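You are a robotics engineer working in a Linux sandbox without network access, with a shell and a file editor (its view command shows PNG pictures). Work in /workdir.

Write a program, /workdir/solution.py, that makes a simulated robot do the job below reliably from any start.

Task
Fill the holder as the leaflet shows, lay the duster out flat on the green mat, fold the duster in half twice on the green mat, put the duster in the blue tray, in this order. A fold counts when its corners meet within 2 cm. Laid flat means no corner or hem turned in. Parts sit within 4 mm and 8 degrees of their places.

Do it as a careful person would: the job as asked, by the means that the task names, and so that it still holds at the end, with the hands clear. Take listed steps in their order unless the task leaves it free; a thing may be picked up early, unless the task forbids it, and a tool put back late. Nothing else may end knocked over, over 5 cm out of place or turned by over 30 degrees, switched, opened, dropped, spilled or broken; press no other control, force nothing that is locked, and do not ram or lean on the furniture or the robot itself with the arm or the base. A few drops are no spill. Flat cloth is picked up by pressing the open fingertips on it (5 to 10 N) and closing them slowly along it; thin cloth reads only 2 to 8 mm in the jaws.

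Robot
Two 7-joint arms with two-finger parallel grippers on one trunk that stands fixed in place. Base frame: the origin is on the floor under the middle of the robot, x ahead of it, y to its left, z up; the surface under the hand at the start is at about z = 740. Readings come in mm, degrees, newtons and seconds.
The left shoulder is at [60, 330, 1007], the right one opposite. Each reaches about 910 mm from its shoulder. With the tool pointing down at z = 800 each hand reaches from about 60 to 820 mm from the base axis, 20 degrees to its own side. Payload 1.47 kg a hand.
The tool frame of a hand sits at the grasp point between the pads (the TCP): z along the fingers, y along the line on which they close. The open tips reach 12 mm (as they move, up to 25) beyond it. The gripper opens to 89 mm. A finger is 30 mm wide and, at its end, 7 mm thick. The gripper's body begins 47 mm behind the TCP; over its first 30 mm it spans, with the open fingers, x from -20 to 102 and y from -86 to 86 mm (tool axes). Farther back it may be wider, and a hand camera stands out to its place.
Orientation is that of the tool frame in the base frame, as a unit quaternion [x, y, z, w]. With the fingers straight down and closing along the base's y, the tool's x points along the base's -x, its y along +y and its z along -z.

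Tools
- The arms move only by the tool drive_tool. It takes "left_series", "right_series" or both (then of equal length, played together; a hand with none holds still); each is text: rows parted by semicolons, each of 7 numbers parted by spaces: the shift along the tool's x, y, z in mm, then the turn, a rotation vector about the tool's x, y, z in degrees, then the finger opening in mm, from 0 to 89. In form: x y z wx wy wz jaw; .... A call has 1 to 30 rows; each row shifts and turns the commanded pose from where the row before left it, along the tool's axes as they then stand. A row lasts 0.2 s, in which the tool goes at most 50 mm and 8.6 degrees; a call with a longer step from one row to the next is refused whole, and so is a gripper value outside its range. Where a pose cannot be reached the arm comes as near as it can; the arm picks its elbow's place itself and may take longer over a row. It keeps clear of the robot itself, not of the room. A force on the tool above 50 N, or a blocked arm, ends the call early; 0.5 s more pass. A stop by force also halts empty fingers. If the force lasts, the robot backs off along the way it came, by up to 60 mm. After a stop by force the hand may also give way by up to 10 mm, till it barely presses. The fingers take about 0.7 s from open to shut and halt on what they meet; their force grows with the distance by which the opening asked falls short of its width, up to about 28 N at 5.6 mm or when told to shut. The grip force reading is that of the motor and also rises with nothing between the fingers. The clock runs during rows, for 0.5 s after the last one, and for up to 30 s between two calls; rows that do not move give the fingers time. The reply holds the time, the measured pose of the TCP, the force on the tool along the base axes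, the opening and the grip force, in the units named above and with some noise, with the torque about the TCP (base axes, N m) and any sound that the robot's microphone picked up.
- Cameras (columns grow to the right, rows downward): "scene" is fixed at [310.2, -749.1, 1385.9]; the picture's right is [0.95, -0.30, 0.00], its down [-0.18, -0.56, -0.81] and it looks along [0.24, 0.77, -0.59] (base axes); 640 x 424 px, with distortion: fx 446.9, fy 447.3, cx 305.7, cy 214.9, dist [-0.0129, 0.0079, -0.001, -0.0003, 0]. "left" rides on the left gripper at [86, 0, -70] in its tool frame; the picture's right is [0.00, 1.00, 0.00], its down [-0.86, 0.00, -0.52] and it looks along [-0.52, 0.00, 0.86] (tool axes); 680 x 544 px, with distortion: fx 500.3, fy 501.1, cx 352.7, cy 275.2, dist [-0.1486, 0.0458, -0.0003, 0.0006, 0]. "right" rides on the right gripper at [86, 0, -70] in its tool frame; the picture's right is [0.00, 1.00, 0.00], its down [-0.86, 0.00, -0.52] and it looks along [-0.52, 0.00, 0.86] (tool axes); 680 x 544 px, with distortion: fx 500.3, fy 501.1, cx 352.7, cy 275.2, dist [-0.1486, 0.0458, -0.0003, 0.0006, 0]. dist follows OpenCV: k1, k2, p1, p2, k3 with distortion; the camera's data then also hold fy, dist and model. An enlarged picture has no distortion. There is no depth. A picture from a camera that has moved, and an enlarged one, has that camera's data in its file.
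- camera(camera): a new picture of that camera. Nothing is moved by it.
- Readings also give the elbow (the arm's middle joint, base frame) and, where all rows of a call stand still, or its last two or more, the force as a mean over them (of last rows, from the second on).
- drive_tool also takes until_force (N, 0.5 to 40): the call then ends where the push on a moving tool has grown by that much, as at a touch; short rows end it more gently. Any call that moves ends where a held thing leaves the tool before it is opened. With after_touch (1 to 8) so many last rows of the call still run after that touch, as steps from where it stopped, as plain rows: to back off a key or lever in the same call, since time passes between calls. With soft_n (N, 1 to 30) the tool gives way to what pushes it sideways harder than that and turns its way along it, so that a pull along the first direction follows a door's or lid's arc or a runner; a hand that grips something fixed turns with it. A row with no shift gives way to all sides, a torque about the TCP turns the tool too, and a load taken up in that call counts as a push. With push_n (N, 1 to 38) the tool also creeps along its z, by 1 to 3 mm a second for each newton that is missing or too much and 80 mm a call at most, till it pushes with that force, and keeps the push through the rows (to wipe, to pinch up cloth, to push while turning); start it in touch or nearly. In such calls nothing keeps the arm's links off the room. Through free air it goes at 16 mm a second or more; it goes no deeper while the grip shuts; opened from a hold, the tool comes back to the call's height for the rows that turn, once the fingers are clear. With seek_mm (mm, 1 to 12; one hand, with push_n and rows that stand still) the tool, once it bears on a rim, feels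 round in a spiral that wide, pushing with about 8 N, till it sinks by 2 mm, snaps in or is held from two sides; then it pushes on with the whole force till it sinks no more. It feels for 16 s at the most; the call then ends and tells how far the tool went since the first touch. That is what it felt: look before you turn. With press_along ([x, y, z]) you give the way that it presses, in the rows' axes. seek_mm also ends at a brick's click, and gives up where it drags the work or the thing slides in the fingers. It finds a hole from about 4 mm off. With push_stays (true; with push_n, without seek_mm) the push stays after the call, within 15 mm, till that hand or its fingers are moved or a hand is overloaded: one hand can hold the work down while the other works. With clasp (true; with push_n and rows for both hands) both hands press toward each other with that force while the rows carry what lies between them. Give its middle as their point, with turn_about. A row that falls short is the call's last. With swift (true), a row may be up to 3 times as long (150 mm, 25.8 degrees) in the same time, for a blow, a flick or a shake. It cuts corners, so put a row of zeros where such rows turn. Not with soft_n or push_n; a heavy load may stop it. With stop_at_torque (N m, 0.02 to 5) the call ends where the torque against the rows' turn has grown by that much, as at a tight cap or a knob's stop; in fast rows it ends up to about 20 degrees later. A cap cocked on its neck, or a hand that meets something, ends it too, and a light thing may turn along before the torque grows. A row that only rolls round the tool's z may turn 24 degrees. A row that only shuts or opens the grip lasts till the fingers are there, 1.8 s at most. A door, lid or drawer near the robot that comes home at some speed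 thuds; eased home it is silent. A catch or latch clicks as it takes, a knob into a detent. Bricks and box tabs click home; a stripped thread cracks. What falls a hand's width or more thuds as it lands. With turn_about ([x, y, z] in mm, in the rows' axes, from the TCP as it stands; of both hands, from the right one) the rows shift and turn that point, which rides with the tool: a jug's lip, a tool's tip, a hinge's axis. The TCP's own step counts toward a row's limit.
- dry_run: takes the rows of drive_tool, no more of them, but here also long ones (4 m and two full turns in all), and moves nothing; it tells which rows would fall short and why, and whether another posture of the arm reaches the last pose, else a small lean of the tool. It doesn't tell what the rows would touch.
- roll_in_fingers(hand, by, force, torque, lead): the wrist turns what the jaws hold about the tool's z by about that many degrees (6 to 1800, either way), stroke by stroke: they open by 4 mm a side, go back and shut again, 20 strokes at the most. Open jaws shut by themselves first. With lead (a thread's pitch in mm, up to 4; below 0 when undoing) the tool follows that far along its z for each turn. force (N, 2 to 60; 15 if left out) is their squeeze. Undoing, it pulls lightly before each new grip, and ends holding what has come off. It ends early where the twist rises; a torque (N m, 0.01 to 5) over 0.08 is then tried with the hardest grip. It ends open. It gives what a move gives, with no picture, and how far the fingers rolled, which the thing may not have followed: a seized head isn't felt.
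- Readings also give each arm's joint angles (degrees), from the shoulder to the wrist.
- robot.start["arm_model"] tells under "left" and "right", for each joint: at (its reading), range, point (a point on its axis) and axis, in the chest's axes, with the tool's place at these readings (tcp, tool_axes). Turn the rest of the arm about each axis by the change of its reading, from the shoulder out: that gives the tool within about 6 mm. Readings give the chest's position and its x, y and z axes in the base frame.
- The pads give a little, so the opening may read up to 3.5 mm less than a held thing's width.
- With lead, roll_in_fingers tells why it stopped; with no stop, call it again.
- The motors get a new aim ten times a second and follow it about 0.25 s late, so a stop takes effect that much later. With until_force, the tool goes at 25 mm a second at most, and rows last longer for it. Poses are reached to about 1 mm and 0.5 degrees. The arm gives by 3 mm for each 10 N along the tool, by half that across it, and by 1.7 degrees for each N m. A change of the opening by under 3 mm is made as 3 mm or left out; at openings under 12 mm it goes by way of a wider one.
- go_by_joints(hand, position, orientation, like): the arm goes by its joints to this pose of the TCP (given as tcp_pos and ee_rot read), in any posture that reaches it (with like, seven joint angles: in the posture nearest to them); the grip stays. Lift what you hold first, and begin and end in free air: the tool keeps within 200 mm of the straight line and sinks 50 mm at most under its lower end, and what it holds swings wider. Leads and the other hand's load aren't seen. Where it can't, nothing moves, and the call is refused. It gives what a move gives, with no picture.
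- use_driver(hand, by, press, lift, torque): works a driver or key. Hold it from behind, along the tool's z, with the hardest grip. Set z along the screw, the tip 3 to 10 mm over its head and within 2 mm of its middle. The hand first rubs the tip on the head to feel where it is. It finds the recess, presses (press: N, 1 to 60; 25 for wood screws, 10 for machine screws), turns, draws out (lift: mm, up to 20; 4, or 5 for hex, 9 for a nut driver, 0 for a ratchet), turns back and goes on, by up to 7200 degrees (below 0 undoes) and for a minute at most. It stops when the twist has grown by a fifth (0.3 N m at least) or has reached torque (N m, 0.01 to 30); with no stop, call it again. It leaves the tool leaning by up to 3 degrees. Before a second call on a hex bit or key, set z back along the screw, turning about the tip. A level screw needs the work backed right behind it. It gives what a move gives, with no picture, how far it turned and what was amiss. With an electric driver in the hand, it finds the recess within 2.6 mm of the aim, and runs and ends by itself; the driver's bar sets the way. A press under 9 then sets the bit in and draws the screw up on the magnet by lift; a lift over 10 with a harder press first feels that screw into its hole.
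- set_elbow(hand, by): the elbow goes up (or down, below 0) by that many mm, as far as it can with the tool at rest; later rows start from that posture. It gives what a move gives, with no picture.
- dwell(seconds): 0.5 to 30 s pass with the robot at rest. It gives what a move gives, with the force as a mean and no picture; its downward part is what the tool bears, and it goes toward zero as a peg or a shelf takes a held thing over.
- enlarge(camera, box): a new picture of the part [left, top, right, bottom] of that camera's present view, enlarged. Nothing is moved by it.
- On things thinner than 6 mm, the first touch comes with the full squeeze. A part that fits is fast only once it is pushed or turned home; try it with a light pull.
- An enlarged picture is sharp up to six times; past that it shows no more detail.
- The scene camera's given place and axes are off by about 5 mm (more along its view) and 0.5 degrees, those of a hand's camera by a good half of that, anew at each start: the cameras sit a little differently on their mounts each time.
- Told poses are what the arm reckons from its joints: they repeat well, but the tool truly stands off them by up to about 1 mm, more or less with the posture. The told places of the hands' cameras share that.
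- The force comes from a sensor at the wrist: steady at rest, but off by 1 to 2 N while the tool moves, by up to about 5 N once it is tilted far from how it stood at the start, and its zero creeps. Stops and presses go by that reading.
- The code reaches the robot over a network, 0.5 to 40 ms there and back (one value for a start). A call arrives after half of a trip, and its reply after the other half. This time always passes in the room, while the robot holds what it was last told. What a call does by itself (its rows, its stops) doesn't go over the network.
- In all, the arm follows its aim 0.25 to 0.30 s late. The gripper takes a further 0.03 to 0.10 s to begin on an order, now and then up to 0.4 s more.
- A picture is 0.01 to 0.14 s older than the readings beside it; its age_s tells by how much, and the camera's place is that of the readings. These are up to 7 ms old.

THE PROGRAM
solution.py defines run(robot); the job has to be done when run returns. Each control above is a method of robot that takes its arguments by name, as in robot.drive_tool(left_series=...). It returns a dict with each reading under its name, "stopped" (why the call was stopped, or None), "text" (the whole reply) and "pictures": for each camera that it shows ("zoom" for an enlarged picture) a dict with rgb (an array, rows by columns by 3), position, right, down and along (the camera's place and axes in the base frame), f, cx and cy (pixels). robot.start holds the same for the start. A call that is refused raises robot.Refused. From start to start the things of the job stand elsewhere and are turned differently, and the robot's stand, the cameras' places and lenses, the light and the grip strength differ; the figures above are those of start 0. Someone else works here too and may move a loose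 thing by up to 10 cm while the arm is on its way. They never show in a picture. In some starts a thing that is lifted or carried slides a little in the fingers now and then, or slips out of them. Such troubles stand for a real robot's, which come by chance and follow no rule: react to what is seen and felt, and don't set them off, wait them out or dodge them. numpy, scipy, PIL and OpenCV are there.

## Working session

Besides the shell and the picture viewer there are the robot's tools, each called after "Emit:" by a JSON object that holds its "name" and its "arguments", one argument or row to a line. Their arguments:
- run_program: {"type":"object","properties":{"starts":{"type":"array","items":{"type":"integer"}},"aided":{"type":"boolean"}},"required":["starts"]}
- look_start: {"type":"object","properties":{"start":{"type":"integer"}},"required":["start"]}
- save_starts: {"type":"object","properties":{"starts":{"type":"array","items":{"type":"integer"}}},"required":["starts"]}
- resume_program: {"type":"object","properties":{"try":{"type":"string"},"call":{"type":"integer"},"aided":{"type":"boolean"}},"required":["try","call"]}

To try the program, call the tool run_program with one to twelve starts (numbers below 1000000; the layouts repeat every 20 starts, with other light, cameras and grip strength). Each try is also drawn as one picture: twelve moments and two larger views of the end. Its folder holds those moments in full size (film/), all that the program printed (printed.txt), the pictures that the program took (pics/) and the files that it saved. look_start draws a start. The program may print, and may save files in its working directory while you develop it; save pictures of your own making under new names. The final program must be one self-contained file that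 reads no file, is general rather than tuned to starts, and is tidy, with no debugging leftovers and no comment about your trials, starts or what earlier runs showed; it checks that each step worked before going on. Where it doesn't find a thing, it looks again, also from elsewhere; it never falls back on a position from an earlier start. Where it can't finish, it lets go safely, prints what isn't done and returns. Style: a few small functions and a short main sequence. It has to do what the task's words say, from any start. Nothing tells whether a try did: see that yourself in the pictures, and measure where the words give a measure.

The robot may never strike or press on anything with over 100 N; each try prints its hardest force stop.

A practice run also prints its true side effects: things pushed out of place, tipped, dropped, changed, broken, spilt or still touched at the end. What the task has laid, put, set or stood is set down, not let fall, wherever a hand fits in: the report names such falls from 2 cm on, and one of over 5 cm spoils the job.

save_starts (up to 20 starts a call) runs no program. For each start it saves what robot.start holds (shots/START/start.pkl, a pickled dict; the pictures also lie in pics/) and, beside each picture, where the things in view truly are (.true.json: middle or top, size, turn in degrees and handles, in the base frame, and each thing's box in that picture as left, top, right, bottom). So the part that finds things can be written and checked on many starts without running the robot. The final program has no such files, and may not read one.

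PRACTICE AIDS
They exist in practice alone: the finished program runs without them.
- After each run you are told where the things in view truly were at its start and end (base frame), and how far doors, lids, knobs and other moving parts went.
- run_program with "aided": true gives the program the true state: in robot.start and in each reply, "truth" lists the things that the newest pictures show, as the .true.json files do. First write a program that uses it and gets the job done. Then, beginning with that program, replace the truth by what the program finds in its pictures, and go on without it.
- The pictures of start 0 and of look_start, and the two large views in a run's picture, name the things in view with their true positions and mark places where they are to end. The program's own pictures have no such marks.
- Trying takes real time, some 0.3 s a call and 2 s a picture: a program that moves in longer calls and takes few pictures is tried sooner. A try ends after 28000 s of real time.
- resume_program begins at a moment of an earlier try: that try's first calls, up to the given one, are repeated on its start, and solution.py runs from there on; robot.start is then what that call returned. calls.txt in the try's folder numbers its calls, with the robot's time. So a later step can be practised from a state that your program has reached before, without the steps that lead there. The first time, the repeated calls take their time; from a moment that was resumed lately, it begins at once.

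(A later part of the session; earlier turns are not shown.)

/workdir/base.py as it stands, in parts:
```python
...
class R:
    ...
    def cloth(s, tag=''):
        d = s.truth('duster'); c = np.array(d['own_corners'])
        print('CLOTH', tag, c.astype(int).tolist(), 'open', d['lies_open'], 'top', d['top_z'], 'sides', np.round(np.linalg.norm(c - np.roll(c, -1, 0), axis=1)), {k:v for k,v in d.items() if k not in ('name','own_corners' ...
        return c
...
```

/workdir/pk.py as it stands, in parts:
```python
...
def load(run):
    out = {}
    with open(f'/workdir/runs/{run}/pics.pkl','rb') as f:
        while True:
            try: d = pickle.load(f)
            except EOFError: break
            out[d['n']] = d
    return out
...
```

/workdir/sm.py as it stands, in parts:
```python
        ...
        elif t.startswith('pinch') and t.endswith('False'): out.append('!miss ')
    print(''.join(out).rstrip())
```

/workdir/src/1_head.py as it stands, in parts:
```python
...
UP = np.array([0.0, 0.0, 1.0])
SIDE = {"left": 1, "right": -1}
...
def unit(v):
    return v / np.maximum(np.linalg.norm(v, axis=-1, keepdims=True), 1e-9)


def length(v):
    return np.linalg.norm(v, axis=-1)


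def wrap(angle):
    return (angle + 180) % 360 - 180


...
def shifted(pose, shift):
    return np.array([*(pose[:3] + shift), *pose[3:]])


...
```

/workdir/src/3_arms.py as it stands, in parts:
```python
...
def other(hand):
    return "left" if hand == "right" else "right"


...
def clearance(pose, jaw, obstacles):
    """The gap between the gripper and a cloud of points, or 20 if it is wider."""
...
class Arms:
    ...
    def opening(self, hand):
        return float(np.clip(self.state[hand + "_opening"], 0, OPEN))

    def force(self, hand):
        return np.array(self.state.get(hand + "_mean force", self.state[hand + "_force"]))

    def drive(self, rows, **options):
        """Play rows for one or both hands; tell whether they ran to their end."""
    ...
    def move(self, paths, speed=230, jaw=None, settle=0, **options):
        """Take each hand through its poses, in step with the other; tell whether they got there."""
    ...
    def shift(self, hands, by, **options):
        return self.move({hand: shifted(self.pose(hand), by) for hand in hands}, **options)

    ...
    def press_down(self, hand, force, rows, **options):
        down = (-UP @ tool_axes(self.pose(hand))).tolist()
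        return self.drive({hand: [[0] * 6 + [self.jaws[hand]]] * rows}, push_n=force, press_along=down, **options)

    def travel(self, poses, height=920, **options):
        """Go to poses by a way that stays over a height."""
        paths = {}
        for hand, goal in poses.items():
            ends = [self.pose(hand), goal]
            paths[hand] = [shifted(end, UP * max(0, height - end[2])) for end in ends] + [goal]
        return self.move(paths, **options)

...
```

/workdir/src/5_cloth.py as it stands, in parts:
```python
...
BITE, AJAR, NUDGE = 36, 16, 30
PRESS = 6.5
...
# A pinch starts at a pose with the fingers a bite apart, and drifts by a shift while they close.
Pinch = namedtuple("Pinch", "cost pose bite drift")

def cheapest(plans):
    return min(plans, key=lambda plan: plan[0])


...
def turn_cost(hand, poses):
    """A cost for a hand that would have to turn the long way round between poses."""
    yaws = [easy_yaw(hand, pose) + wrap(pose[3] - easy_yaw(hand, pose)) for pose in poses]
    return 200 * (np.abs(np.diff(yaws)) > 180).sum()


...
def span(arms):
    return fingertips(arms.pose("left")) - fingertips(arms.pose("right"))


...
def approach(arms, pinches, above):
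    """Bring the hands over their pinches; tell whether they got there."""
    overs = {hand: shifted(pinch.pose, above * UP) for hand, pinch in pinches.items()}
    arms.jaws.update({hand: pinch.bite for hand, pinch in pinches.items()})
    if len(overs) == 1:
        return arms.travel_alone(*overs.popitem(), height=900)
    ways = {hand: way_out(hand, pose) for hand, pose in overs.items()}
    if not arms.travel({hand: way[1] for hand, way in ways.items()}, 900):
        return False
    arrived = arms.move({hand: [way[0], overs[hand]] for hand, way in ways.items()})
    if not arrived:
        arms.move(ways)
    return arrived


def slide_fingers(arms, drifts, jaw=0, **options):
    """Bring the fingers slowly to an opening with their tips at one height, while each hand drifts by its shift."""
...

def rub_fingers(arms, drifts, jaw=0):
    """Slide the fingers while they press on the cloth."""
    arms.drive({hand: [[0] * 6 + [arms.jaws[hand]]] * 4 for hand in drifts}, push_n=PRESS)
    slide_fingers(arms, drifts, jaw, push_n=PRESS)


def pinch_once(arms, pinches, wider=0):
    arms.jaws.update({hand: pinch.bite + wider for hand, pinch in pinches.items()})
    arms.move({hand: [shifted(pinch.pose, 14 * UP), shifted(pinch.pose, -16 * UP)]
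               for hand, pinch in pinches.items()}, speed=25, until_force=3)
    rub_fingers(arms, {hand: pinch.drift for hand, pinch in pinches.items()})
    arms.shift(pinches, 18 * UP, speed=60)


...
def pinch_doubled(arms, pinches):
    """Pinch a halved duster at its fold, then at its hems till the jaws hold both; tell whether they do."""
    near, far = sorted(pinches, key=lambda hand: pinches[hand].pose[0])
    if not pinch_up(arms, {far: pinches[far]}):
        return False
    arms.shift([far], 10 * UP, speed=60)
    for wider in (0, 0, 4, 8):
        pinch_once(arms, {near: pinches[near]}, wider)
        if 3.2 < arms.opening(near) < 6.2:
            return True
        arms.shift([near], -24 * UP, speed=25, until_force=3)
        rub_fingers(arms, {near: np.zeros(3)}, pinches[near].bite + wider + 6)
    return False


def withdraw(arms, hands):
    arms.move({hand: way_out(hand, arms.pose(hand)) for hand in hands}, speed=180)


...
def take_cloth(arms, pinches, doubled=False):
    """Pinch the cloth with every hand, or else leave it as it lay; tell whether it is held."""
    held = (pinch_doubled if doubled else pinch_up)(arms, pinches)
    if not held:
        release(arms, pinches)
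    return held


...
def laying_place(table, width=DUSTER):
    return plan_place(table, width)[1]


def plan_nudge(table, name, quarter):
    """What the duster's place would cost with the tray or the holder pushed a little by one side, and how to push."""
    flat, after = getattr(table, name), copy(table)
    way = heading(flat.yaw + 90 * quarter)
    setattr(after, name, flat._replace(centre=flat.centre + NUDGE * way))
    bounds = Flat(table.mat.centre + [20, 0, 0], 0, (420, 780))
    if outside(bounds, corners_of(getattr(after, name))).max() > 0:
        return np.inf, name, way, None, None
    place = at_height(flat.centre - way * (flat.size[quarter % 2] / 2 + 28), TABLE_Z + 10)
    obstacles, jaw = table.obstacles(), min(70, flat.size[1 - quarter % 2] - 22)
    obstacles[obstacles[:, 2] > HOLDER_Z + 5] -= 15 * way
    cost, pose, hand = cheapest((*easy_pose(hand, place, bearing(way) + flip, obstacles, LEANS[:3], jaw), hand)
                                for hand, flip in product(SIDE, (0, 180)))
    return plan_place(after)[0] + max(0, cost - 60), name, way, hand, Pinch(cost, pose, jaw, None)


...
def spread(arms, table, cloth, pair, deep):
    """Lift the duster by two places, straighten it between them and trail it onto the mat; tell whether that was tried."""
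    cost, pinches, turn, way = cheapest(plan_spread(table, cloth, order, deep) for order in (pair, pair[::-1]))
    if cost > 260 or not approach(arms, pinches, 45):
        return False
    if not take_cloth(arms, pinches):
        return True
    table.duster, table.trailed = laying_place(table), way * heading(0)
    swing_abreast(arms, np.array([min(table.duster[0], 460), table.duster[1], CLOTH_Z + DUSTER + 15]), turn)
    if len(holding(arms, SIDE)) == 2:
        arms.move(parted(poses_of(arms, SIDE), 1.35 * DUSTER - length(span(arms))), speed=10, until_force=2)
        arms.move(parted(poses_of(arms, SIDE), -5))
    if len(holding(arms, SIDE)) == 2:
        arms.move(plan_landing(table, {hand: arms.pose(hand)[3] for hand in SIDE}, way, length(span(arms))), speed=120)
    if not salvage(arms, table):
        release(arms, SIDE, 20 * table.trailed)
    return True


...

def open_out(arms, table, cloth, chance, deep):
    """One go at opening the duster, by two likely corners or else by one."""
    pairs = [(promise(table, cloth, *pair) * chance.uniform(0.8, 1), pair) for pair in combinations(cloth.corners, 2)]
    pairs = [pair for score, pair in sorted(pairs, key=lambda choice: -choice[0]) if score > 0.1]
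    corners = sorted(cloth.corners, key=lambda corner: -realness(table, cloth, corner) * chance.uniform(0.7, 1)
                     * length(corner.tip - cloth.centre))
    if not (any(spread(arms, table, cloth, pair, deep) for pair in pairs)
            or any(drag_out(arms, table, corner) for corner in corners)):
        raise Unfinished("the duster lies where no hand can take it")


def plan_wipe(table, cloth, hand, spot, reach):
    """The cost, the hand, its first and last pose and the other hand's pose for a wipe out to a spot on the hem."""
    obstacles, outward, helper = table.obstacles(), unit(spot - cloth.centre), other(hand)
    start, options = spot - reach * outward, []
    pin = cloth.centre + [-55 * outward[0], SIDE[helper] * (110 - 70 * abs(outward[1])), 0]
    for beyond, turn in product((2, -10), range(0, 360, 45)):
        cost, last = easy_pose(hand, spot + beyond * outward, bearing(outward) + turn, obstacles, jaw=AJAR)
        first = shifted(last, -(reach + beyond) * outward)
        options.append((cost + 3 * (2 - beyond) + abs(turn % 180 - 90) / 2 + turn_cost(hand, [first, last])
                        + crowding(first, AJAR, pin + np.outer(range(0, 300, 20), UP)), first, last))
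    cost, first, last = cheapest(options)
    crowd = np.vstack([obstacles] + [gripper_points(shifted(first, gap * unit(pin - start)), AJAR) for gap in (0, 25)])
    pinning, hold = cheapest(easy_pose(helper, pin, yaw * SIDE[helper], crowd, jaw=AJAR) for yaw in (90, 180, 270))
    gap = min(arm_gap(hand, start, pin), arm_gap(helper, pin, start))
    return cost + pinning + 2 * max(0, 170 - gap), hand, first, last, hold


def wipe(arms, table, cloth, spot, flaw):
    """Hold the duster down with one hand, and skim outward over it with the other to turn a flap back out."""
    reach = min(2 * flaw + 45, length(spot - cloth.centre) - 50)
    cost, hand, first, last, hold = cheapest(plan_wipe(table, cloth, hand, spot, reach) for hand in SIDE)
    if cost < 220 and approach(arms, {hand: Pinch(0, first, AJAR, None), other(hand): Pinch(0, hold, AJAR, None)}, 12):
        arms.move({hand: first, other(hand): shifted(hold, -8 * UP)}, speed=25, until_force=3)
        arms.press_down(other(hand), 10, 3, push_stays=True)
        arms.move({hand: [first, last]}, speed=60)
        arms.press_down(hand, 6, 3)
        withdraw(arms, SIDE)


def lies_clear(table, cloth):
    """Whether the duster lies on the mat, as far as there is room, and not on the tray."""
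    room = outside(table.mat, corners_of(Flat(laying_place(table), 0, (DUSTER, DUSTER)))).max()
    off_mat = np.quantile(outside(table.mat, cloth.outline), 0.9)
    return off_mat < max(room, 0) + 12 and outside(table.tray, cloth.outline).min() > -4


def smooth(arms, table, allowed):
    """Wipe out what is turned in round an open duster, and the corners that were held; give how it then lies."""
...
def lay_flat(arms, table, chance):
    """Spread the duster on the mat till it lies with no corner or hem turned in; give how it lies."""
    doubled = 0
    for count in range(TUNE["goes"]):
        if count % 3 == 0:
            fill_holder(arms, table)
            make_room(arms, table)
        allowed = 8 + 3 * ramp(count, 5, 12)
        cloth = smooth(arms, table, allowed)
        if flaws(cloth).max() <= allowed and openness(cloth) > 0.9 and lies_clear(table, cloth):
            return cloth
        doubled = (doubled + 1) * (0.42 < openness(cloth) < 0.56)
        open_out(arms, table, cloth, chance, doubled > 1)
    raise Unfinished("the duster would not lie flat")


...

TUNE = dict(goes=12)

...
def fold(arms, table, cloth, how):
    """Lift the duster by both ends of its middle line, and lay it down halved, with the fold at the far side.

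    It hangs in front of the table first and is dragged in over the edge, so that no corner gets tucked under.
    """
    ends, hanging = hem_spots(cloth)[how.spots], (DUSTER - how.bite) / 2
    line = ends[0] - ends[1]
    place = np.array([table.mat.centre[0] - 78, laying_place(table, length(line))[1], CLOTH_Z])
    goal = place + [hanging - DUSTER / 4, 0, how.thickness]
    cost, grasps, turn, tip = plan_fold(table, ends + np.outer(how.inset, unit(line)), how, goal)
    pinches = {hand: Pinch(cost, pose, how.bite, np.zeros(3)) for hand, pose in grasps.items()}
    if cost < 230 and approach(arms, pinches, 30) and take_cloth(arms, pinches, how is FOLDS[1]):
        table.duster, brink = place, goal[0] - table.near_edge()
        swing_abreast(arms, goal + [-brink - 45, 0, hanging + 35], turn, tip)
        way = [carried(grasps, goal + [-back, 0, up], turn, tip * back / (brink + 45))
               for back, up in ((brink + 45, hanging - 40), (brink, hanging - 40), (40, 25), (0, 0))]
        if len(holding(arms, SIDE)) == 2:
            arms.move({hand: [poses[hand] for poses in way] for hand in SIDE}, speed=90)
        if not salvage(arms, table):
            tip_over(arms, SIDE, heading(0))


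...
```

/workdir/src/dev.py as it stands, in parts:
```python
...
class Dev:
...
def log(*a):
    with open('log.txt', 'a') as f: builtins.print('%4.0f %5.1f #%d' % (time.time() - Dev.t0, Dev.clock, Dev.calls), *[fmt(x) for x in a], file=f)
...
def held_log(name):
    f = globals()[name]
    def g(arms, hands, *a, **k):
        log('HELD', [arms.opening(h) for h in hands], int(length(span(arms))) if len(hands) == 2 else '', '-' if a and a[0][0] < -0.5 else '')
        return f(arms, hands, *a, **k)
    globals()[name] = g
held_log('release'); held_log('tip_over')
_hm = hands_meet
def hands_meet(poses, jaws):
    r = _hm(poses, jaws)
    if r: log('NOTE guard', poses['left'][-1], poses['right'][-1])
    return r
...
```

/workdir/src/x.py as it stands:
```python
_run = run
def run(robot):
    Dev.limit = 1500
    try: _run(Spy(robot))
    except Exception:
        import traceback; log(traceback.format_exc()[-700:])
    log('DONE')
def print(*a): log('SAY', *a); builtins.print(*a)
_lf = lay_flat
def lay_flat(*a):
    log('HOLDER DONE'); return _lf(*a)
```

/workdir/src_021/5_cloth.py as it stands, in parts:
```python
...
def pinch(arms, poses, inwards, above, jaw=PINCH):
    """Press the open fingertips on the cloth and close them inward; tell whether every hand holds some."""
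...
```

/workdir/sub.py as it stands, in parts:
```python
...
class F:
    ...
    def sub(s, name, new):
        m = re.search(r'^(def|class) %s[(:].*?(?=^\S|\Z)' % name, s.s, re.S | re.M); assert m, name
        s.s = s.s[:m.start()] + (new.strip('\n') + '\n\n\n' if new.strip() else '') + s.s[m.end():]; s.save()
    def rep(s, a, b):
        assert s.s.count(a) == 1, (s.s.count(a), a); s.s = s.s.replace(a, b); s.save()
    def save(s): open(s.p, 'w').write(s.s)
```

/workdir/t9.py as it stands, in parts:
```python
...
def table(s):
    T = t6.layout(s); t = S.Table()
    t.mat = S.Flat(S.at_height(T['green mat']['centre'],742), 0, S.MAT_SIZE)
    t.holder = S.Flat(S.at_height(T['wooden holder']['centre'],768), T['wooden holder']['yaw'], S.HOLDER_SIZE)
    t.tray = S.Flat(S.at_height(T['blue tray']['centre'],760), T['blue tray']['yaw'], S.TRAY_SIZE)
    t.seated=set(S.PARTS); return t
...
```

View /workdir/v/a.jpg

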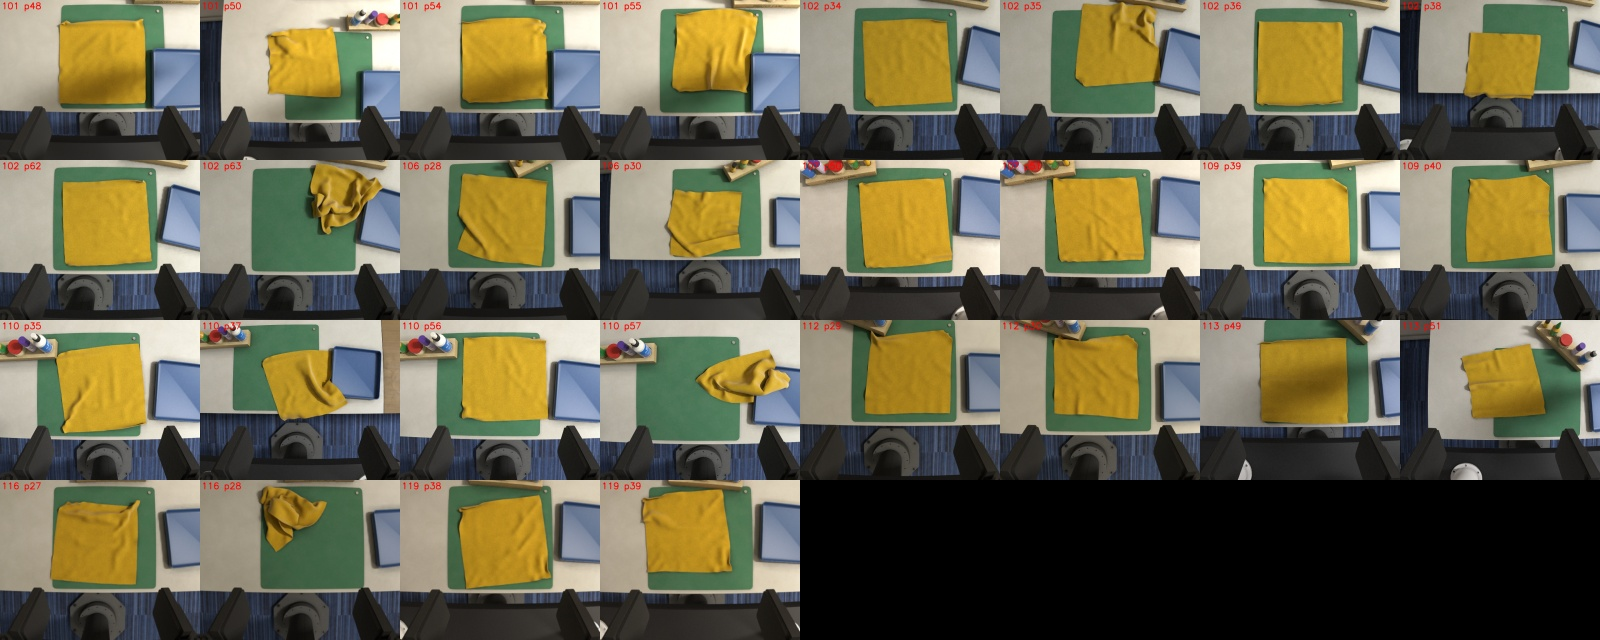

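```bash
cd /workdir && cat > t18.py <<'EOF'
import sys, glob, re, json, numpy as np, collections
rows = []
for d in sorted(sum((glob.glob(f'runs/{a}*') for a in sys.argv[1:]), [])):
    try: L = open(d + '/log.txt').read().split('\n')
    except OSError: continue
    prev = None; blk = []
    for l in L:
        blk.append(l)
        if 'SEEN' in l:
            w = l.split('SEEN')[1].split(); cur = (int(w[0][1:]), float(w[2]), w[4])
            k = [i for i, b in enumerate(blk) if 'push_stays' in b]
            if prev and k and any('ACT wipe' in b for b in blk):
                P = lambda b: [np.array(json.loads(x)) for x in re.findall(r'\[[^]]*\]', b)[:2]] + [float(re.search(r' w ([\d.]+)', b).group(1))]
                b = blk[k[0] + 1]
                if ' mv ' in b and 'touch' not in b:
                    h = b.split(' mv ')[1][0]; e, F, jaw = P(b); s = P([x for x in blk[:k[0]] if f' mv {h} ' in x][-1])[0]
                    a = abs((np.degrees(np.arctan2(*(e - s)[1::-1])) - e[3] + 90) % 180 - 90)
                    m = re.search(r'ACT wipe(\d)', ' '.join(blk)); 
                    try: n = int(m.group(1)); fl = (json.loads(prev[2])[n], json.loads(cur[2])[n])
                    except Exception: fl = (0, 0)
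                    rows.append((d[5:8], round(a / 45) * 45, int(np.hypot(*e[4:]) > 8), round(jaw / 4) * 4, np.hypot(*F[:2]), F[2], cur[1] - prev[1], *fl))
            prev = cur; blk = []
G = collections.defaultdict(list)
for r in rows: G[r[:4]].append(r[4:])
for k in sorted(G):
    v = np.array(G[k]); bad = v[:, 2] < -0.045; f = v[:, 0] > 1.6
    print(k, 'n', len(v), 'force', f.sum(), 'bad', bad.sum(), 'bad&force', (bad & f).sum(), 'needed', (v[:, 3] > 8).sum(), 'fixed', ((v[:, 3] > 8) & (v[:, 4] <= 8)).sum(), 'spoilt', ((v[:, 3] <= 8) & (v[:, 4] > 8)).sum())
EOF
python3 t18.py 02 034
```

```text
('023', 0, 0, 0) n 1 force 0 bad 1 bad&force 0 needed 0 fixed 0 spoilt 0
('025', 45, 1, 0) n 2 force 1 bad 1 bad&force 1 needed 2 fixed 0 spoilt 0
('025', 90, 0, 0) n 17 force 4 bad 3 bad&force 3 needed 17 fixed 4 spoilt 0
('025', 90, 1, 0) n 10 force 3 bad 2 bad&force 2 needed 10 fixed 1 spoilt 0
('034', 45, 1, 16) n 7 force 0 bad 0 bad&force 0 needed 4 fixed 1 spoilt 1
('034', 90, 0, 16) n 59 force 13 bad 11 bad&force 11 needed 42 fixed 21 spoilt 6
('034', 90, 1, 16) n 17 force 6 bad 4 bad&force 3 needed 15 fixed 5 spoilt 1
('034', 90, 1, 20) n 1 force 1 bad 1 bad&force 1 needed 1 fixed 0 spoilt 0
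```

```bash
cd /workdir && python3 sm.py 034_start112 | tail -2 | sed -E 's/!NOTE guard[^!>]*//g' | cut -c1-300; grep SEEN runs/034_start112/log.txt | tail -7 | awk '{print $5}' | tr '\n' ' '; cat > t19.py <<'EOF'
import sys, glob, numpy as np, pk
for d in sorted(glob.glob(f'runs/{sys.argv[1]}*')):
    D = pk.load(d[5:]); last = {}; out = []
    for n, v in D.items():
        for k, t in v['truth'].items():
            if k in ('blue tray', 'wooden holder', 'leaflet', 'green mat'):
                c = np.array([*(t.get('centre') or t['top'])[:2], t['yaw']])
                if k in last and np.abs(c - last[k]).max() > 4: out.append(f"p{n} {k.split()[-1]} {(c - last[k]).astype(int).tolist()}")
                last[k] = c
    if out: print(d[5:], *out)
EOF
python3 t19.py 034
```

```text
29 #261 p48 d[5,6,14,4] e[155,152,155,141] GAP 35 [[6,-23,0],[31,2,0],[4,4,10]]
>S False >S False >S False (2.9)>D 34 >S False (2.9 9.1) 212>S 48 (2.1 2.1) 367>S 51 (3.6 2.3) 222>S* 50 (2.3 3.6) 153>S* 50 (4.4 2.3) 196>S* 46 (4.4 2.9) 195>S* 46 !SAY Not done (dev time): lay the duster flat, fold it once, fold it twice, put it in the tray.
p49 p50 p54 p55 p56 p60 p61 034_start101 p25 tray [0, -32, 0] p37 holder [9, -6, -3]
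034_start103 p45 tray [11, -41, 348]
034_start107 p48 tray [7, -11, -5] p48 leaflet [10, -3, 2]
034_start110 p25 holder [1, 28, -1]
034_start119 p38 holder [11, -3, 7]
```

```bash
cd /workdir && python3 pk.py 7 225 034_start112 49 50 54 55 56 60 61 034_start103 42-45 034_start107 47-48 034_start119 37; awk '/SEEN p44/,/SEEN p45/' runs/034_start103/log.txt | sed -E 's/ q \[[^]]*\]//' | cut -c12-120 | tail -22 | head -16;  awk '/SEEN p47/,/SEEN p48/' runs/034_start107/log.txt | head -3 | cut -c1-100; grep -E "SEEN|ACT" runs/034_start107/log.txt | cut -c1-40 | sed -n 18,28p
```

```text
#259 SEEN p44 area 0.90 flaws [7,35,3,51,6,-4,5,-4] dents [7,35,3,51] edges [267,275,278,274] frame [[648,91]
#259 lies_clear (arr(1028, 3) [491.0,-32.1,746.0] 68041.00 (([547.0,-171.9,746.0] 109.95 119.26 [[69.2,59.5,0
#259 >> wipe
#260   mv l [455.0,133.9,899.2,-90.2,-0.3,-0.3] F [-0.5,0.1,0.3] w 15.50
#260   mv r [522.0,-198.1,899.4,-140.5,-34.9,-34.6] F [0.2,0.1,0.0] w 16.10
#261   mv l [456.7,23.4,782.0,-89.8,-0.0,0.0] F [-0.6,0.0,0.0] w 15.50
#261   mv r [522.8,-88.6,786.7,-140.7,-35.2,-35.4] F [-0.1,0.0,-0.4] w 16.10
#261 approach {right:(0 [522.7,-88.8,774.2,219.3,-35.0,-35.0] 16 None) left:(0 [456.1,23.7,770.3,270.0,0.0,0.
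#262   mv l [457.3,23.1,768.5,-89.8,0.0,0.2] F [-0.5,0.0,0.8] w 15.50 until_force
#262   mv r [522.5,-88.8,777.8,-140.6,-35.1,-34.9] F [-0.2,0.0,-0.4] w 16.10 until_force
#262   mv touch
#263   mv l [457.6,23.2,768.2,-89.8,0.2,0.2] F [-3.5,0.5,10.9] w 16.10 push_n press_along push_stays
#264   mv r [613.5,-199.2,774.9,-140.5,-35.1,-35.0] F [-1.9,2.6,4.2] w 15.50
#265   mv r [613.9,-199.2,774.7,-140.4,-35.2,-34.8] F [-2.7,2.3,5.6] w 15.20 push_n press_along
#266   mv l [458.1,133.3,894.6,-89.9,0.2,0.2] F [-0.5,-0.2,0.1] w 15.50
#266   mv r [560.4,-309.8,897.7,-140.7,-35.0,-34.9] F [-0.1,0.2,0.0] w 16.10
1018 526.6 #253 SEEN p47 area 0.84 flaws [15,14,33,52,2,-1,2,-1] dents [15,5,33,52] edges [283,257,2
1018 526.6 #253 lies_clear (arr(971, 3) [393.4,-134.9,746.0] 63601.50 (([477.2,-273.0,746.0] 123.64 
1018 526.6 #253 >> wipe
 750 402.6 #197 ACT spread False
 753 405.9 #198 ACT spread False
 867 446.5 #215 ACT spread True
 871 450.2 #217 SEEN p42 area 0.69 flaws
 935 480.9 #230 ACT spread True
 940 484.6 #232 SEEN p43 area 0.78 flaws
1002 514.6 #245 ACT spread True
1018 526.6 #253 SEEN p47 area 0.84 flaws
1046 543.2 #260 ACT wipe3 None
1050 546.9 #262 SEEN p48 area 0.89 flaws
1121 579.4 #275 ACT spread True
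```

View /workdir/v/a.jpg

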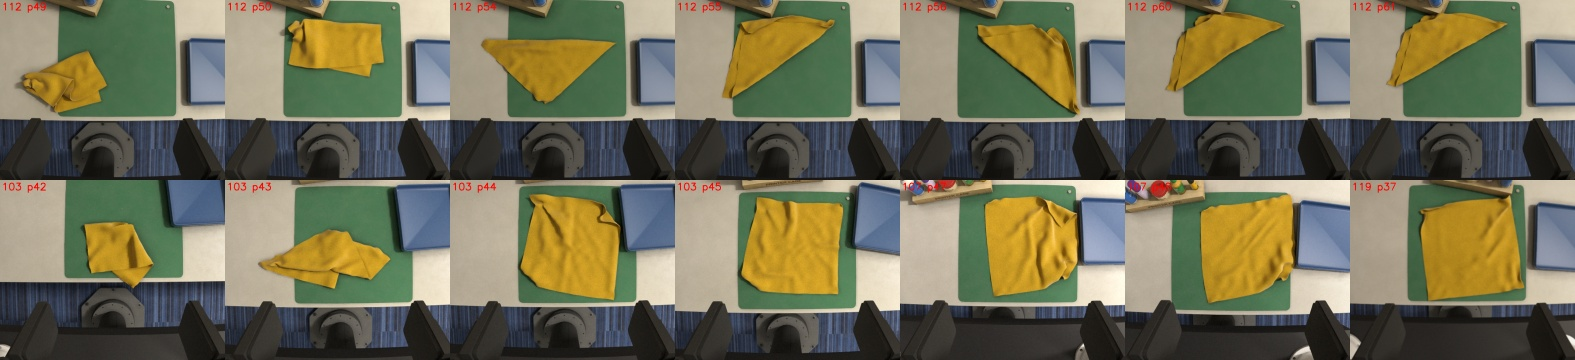

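```bash
cd /workdir && python3 - <<'EOF'
from sub import F
f = F('5_cloth.py')
f.rep('Pinch = namedtuple("Pinch", "cost pose bite drift")', 'Pinch = namedtuple("Pinch", "cost pose bite drift press", defaults=(0 * UP, PRESS))')
f.sub('rub_fingers', '''
def rub_fingers(arms, pinches, jaw=0):
    """Slide the fingers while they press on the cloth."""
    press = min(pinch.press for pinch in pinches.values())
    arms.drive({hand: [[0] * 6 + [arms.jaws[hand]]] * 4 for hand in pinches}, push_n=press)
    slide_fingers(arms, {hand: pinch.drift for hand, pinch in pinches.items()}, jaw, push_n=press)
''')
f.rep("rub_fingers(arms, {hand: pinch.drift for hand, pinch in pinches.items()})", "rub_fingers(arms, pinches)")
f.rep("rub_fingers(arms, {near: np.zeros(3)},", "rub_fingers(arms, {near: pinches[near]},")
f.rep("Pinch(cost, pose, how.bite, np.zeros(3))", "Pinch(cost, pose, how.bite)")
f.rep("Pinch(cost, pose, jaw, None)", "Pinch(cost, pose, jaw)")
f.rep("""    if not arms.travel({hand: way[1] for hand, way in ways.items()}, 900):
        return False
""", """    if (hands_meet({hand: np.linspace(way[1], way[0], 6) for hand, way in ways.items()}, arms.jaws)
            or not arms.travel({hand: way[1] for hand, way in ways.items()}, 900)):
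        return False
""")
f.rep("""    if not take_cloth(arms, pinches):
        return True
    table.duster, table.trailed = laying_place(table), way""", """    if not take_cloth(arms, {hand: pinch._replace(press=2.5) if deep else pinch for hand, pinch in pinches.items()}):
        return True
    table.duster, table.trailed = laying_place(table), way""")
f.rep('''def open_out(arms, table, cloth, chance, deep):
    """One go at opening the duster, by two likely corners or else by one."""''', '''def open_out(arms, table, cloth, chance, doubled):
    """One go at opening the duster, by two likely corners or else by one.

    If it has lain doubled for some goes, it is pinched lightly and farther in, to take its upper layer alone.
    """''')
f.rep("any(spread(arms, table, cloth, pair, deep) for pair in pairs)", "doubled < 4 and any(spread(arms, table, cloth, pair, doubled > 1) for pair in pairs)")
f.rep("chance, doubled > 1)\n", "chance, doubled)\n")
f.rep("doubled = (doubled + 1) *", "doubled = (doubled % 4 + 1) *")
f.rep("""        options.append((cost + 3 * (2 - beyond) + abs(turn % 180 - 90) / 2 + turn_cost(hand, [first, last])
""", """        cost += 200 * (min(clearance(pose, AJAR, obstacles) for pose in np.linspace(first, last, 3)) < 4)
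        options.append((cost + 3 * (2 - beyond) + abs(abs(wrap(2 * turn)) / 2 - TUNE["wipe"]) / 2 + turn_cost(hand, [first, last])
""")
f.sub('wipe', '''
def wipe(arms, table, cloth, spot, flaw):
    """Hold the duster down with one hand, and skim outward over it with the other to turn a flap back out.

    A finger on which the hem has caught backs out of it.
    """
    reach = min(2 * flaw + 45, length(spot - cloth.centre) - 50)
    cost, hand, first, last, hold = cheapest(plan_wipe(table, cloth, hand, spot, reach) for hand in SIDE)
    if cost < 200 and approach(arms, {hand: Pinch(0, first, AJAR), other(hand): Pinch(0, hold, AJAR)}, 12):
        arms.move({hand: first, other(hand): shifted(hold, -8 * UP)}, speed=25, until_force=3)
        arms.press_down(other(hand), 10, 3, push_stays=True)
        before = arms.force(hand)
        arms.move({hand: [first, last]}, speed=60)
        if length((arms.force(hand) - before)[:2]) > 1.5:
            arms.shift([hand], 25 * unit((first - last)[:3]) + 6 * UP, speed=60)
        else:
            arms.press_down(hand, 6, 3)
        arms.shift(SIDE, 100 * UP)
        withdraw(arms, SIDE)
''')
f.rep("TUNE = dict(goes=12)", "TUNE = dict(goes=20, wipe=0)")
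x = F('x.py')
x.rep("Dev.limit = 1500", "Dev.limit = 2000")
x.s += '''_wp = wipe
def wipe(*a):
    TUNE['wipe'] = 45 * (Dev.n % 2); return _wp(*a)
'''; x.save()
d = F('dev.py')
d.rep("held_log('release')", """_po0 = pinch_once
def pinch_once(arms, pinches, *a):
    _po0(arms, pinches, *a)
    if len(pinches) == 1 and length(span(arms)) < 125: log('SAY', 'pinch', *[arms.opening(h) for h in pinches])
held_log('release')""")
EOF
sed -i 's/("\\n" if t.startswith("SAY") else " ")/("\\n" if t.startswith("SAY") and "pinch " not in t else " ")/; s/elif t.startswith((.STOP., .NOTE., .SAY.)):/elif t.startswith(("STOP", "NOTE", "SAY")) and "guard" not in t:/' sm.py
sed -i "s/    print(''.join(out).rstrip())/    print(re.sub(r'!STOP +\\\\((l|r)\\\\w+ hand\\\\): the held thing left the tool', '!LOST', ''.join(out)).replace('!SAY pinch ', 'P').replace('>S False', 's').rstrip())/" sm.py; tail -2 sm.py; ./build.sh x
```

```text
        elif t.startswith('pinch') and t.endswith('False'): out.append('!miss ')
    print(re.sub(r'!STOP +\((l|r)\w+ hand\): the held thing left the tool', '!LOST', ''.join(out)).replace('!SAY pinch ', 'P').replace('>S False', 's').rstrip())
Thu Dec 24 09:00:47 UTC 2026
```

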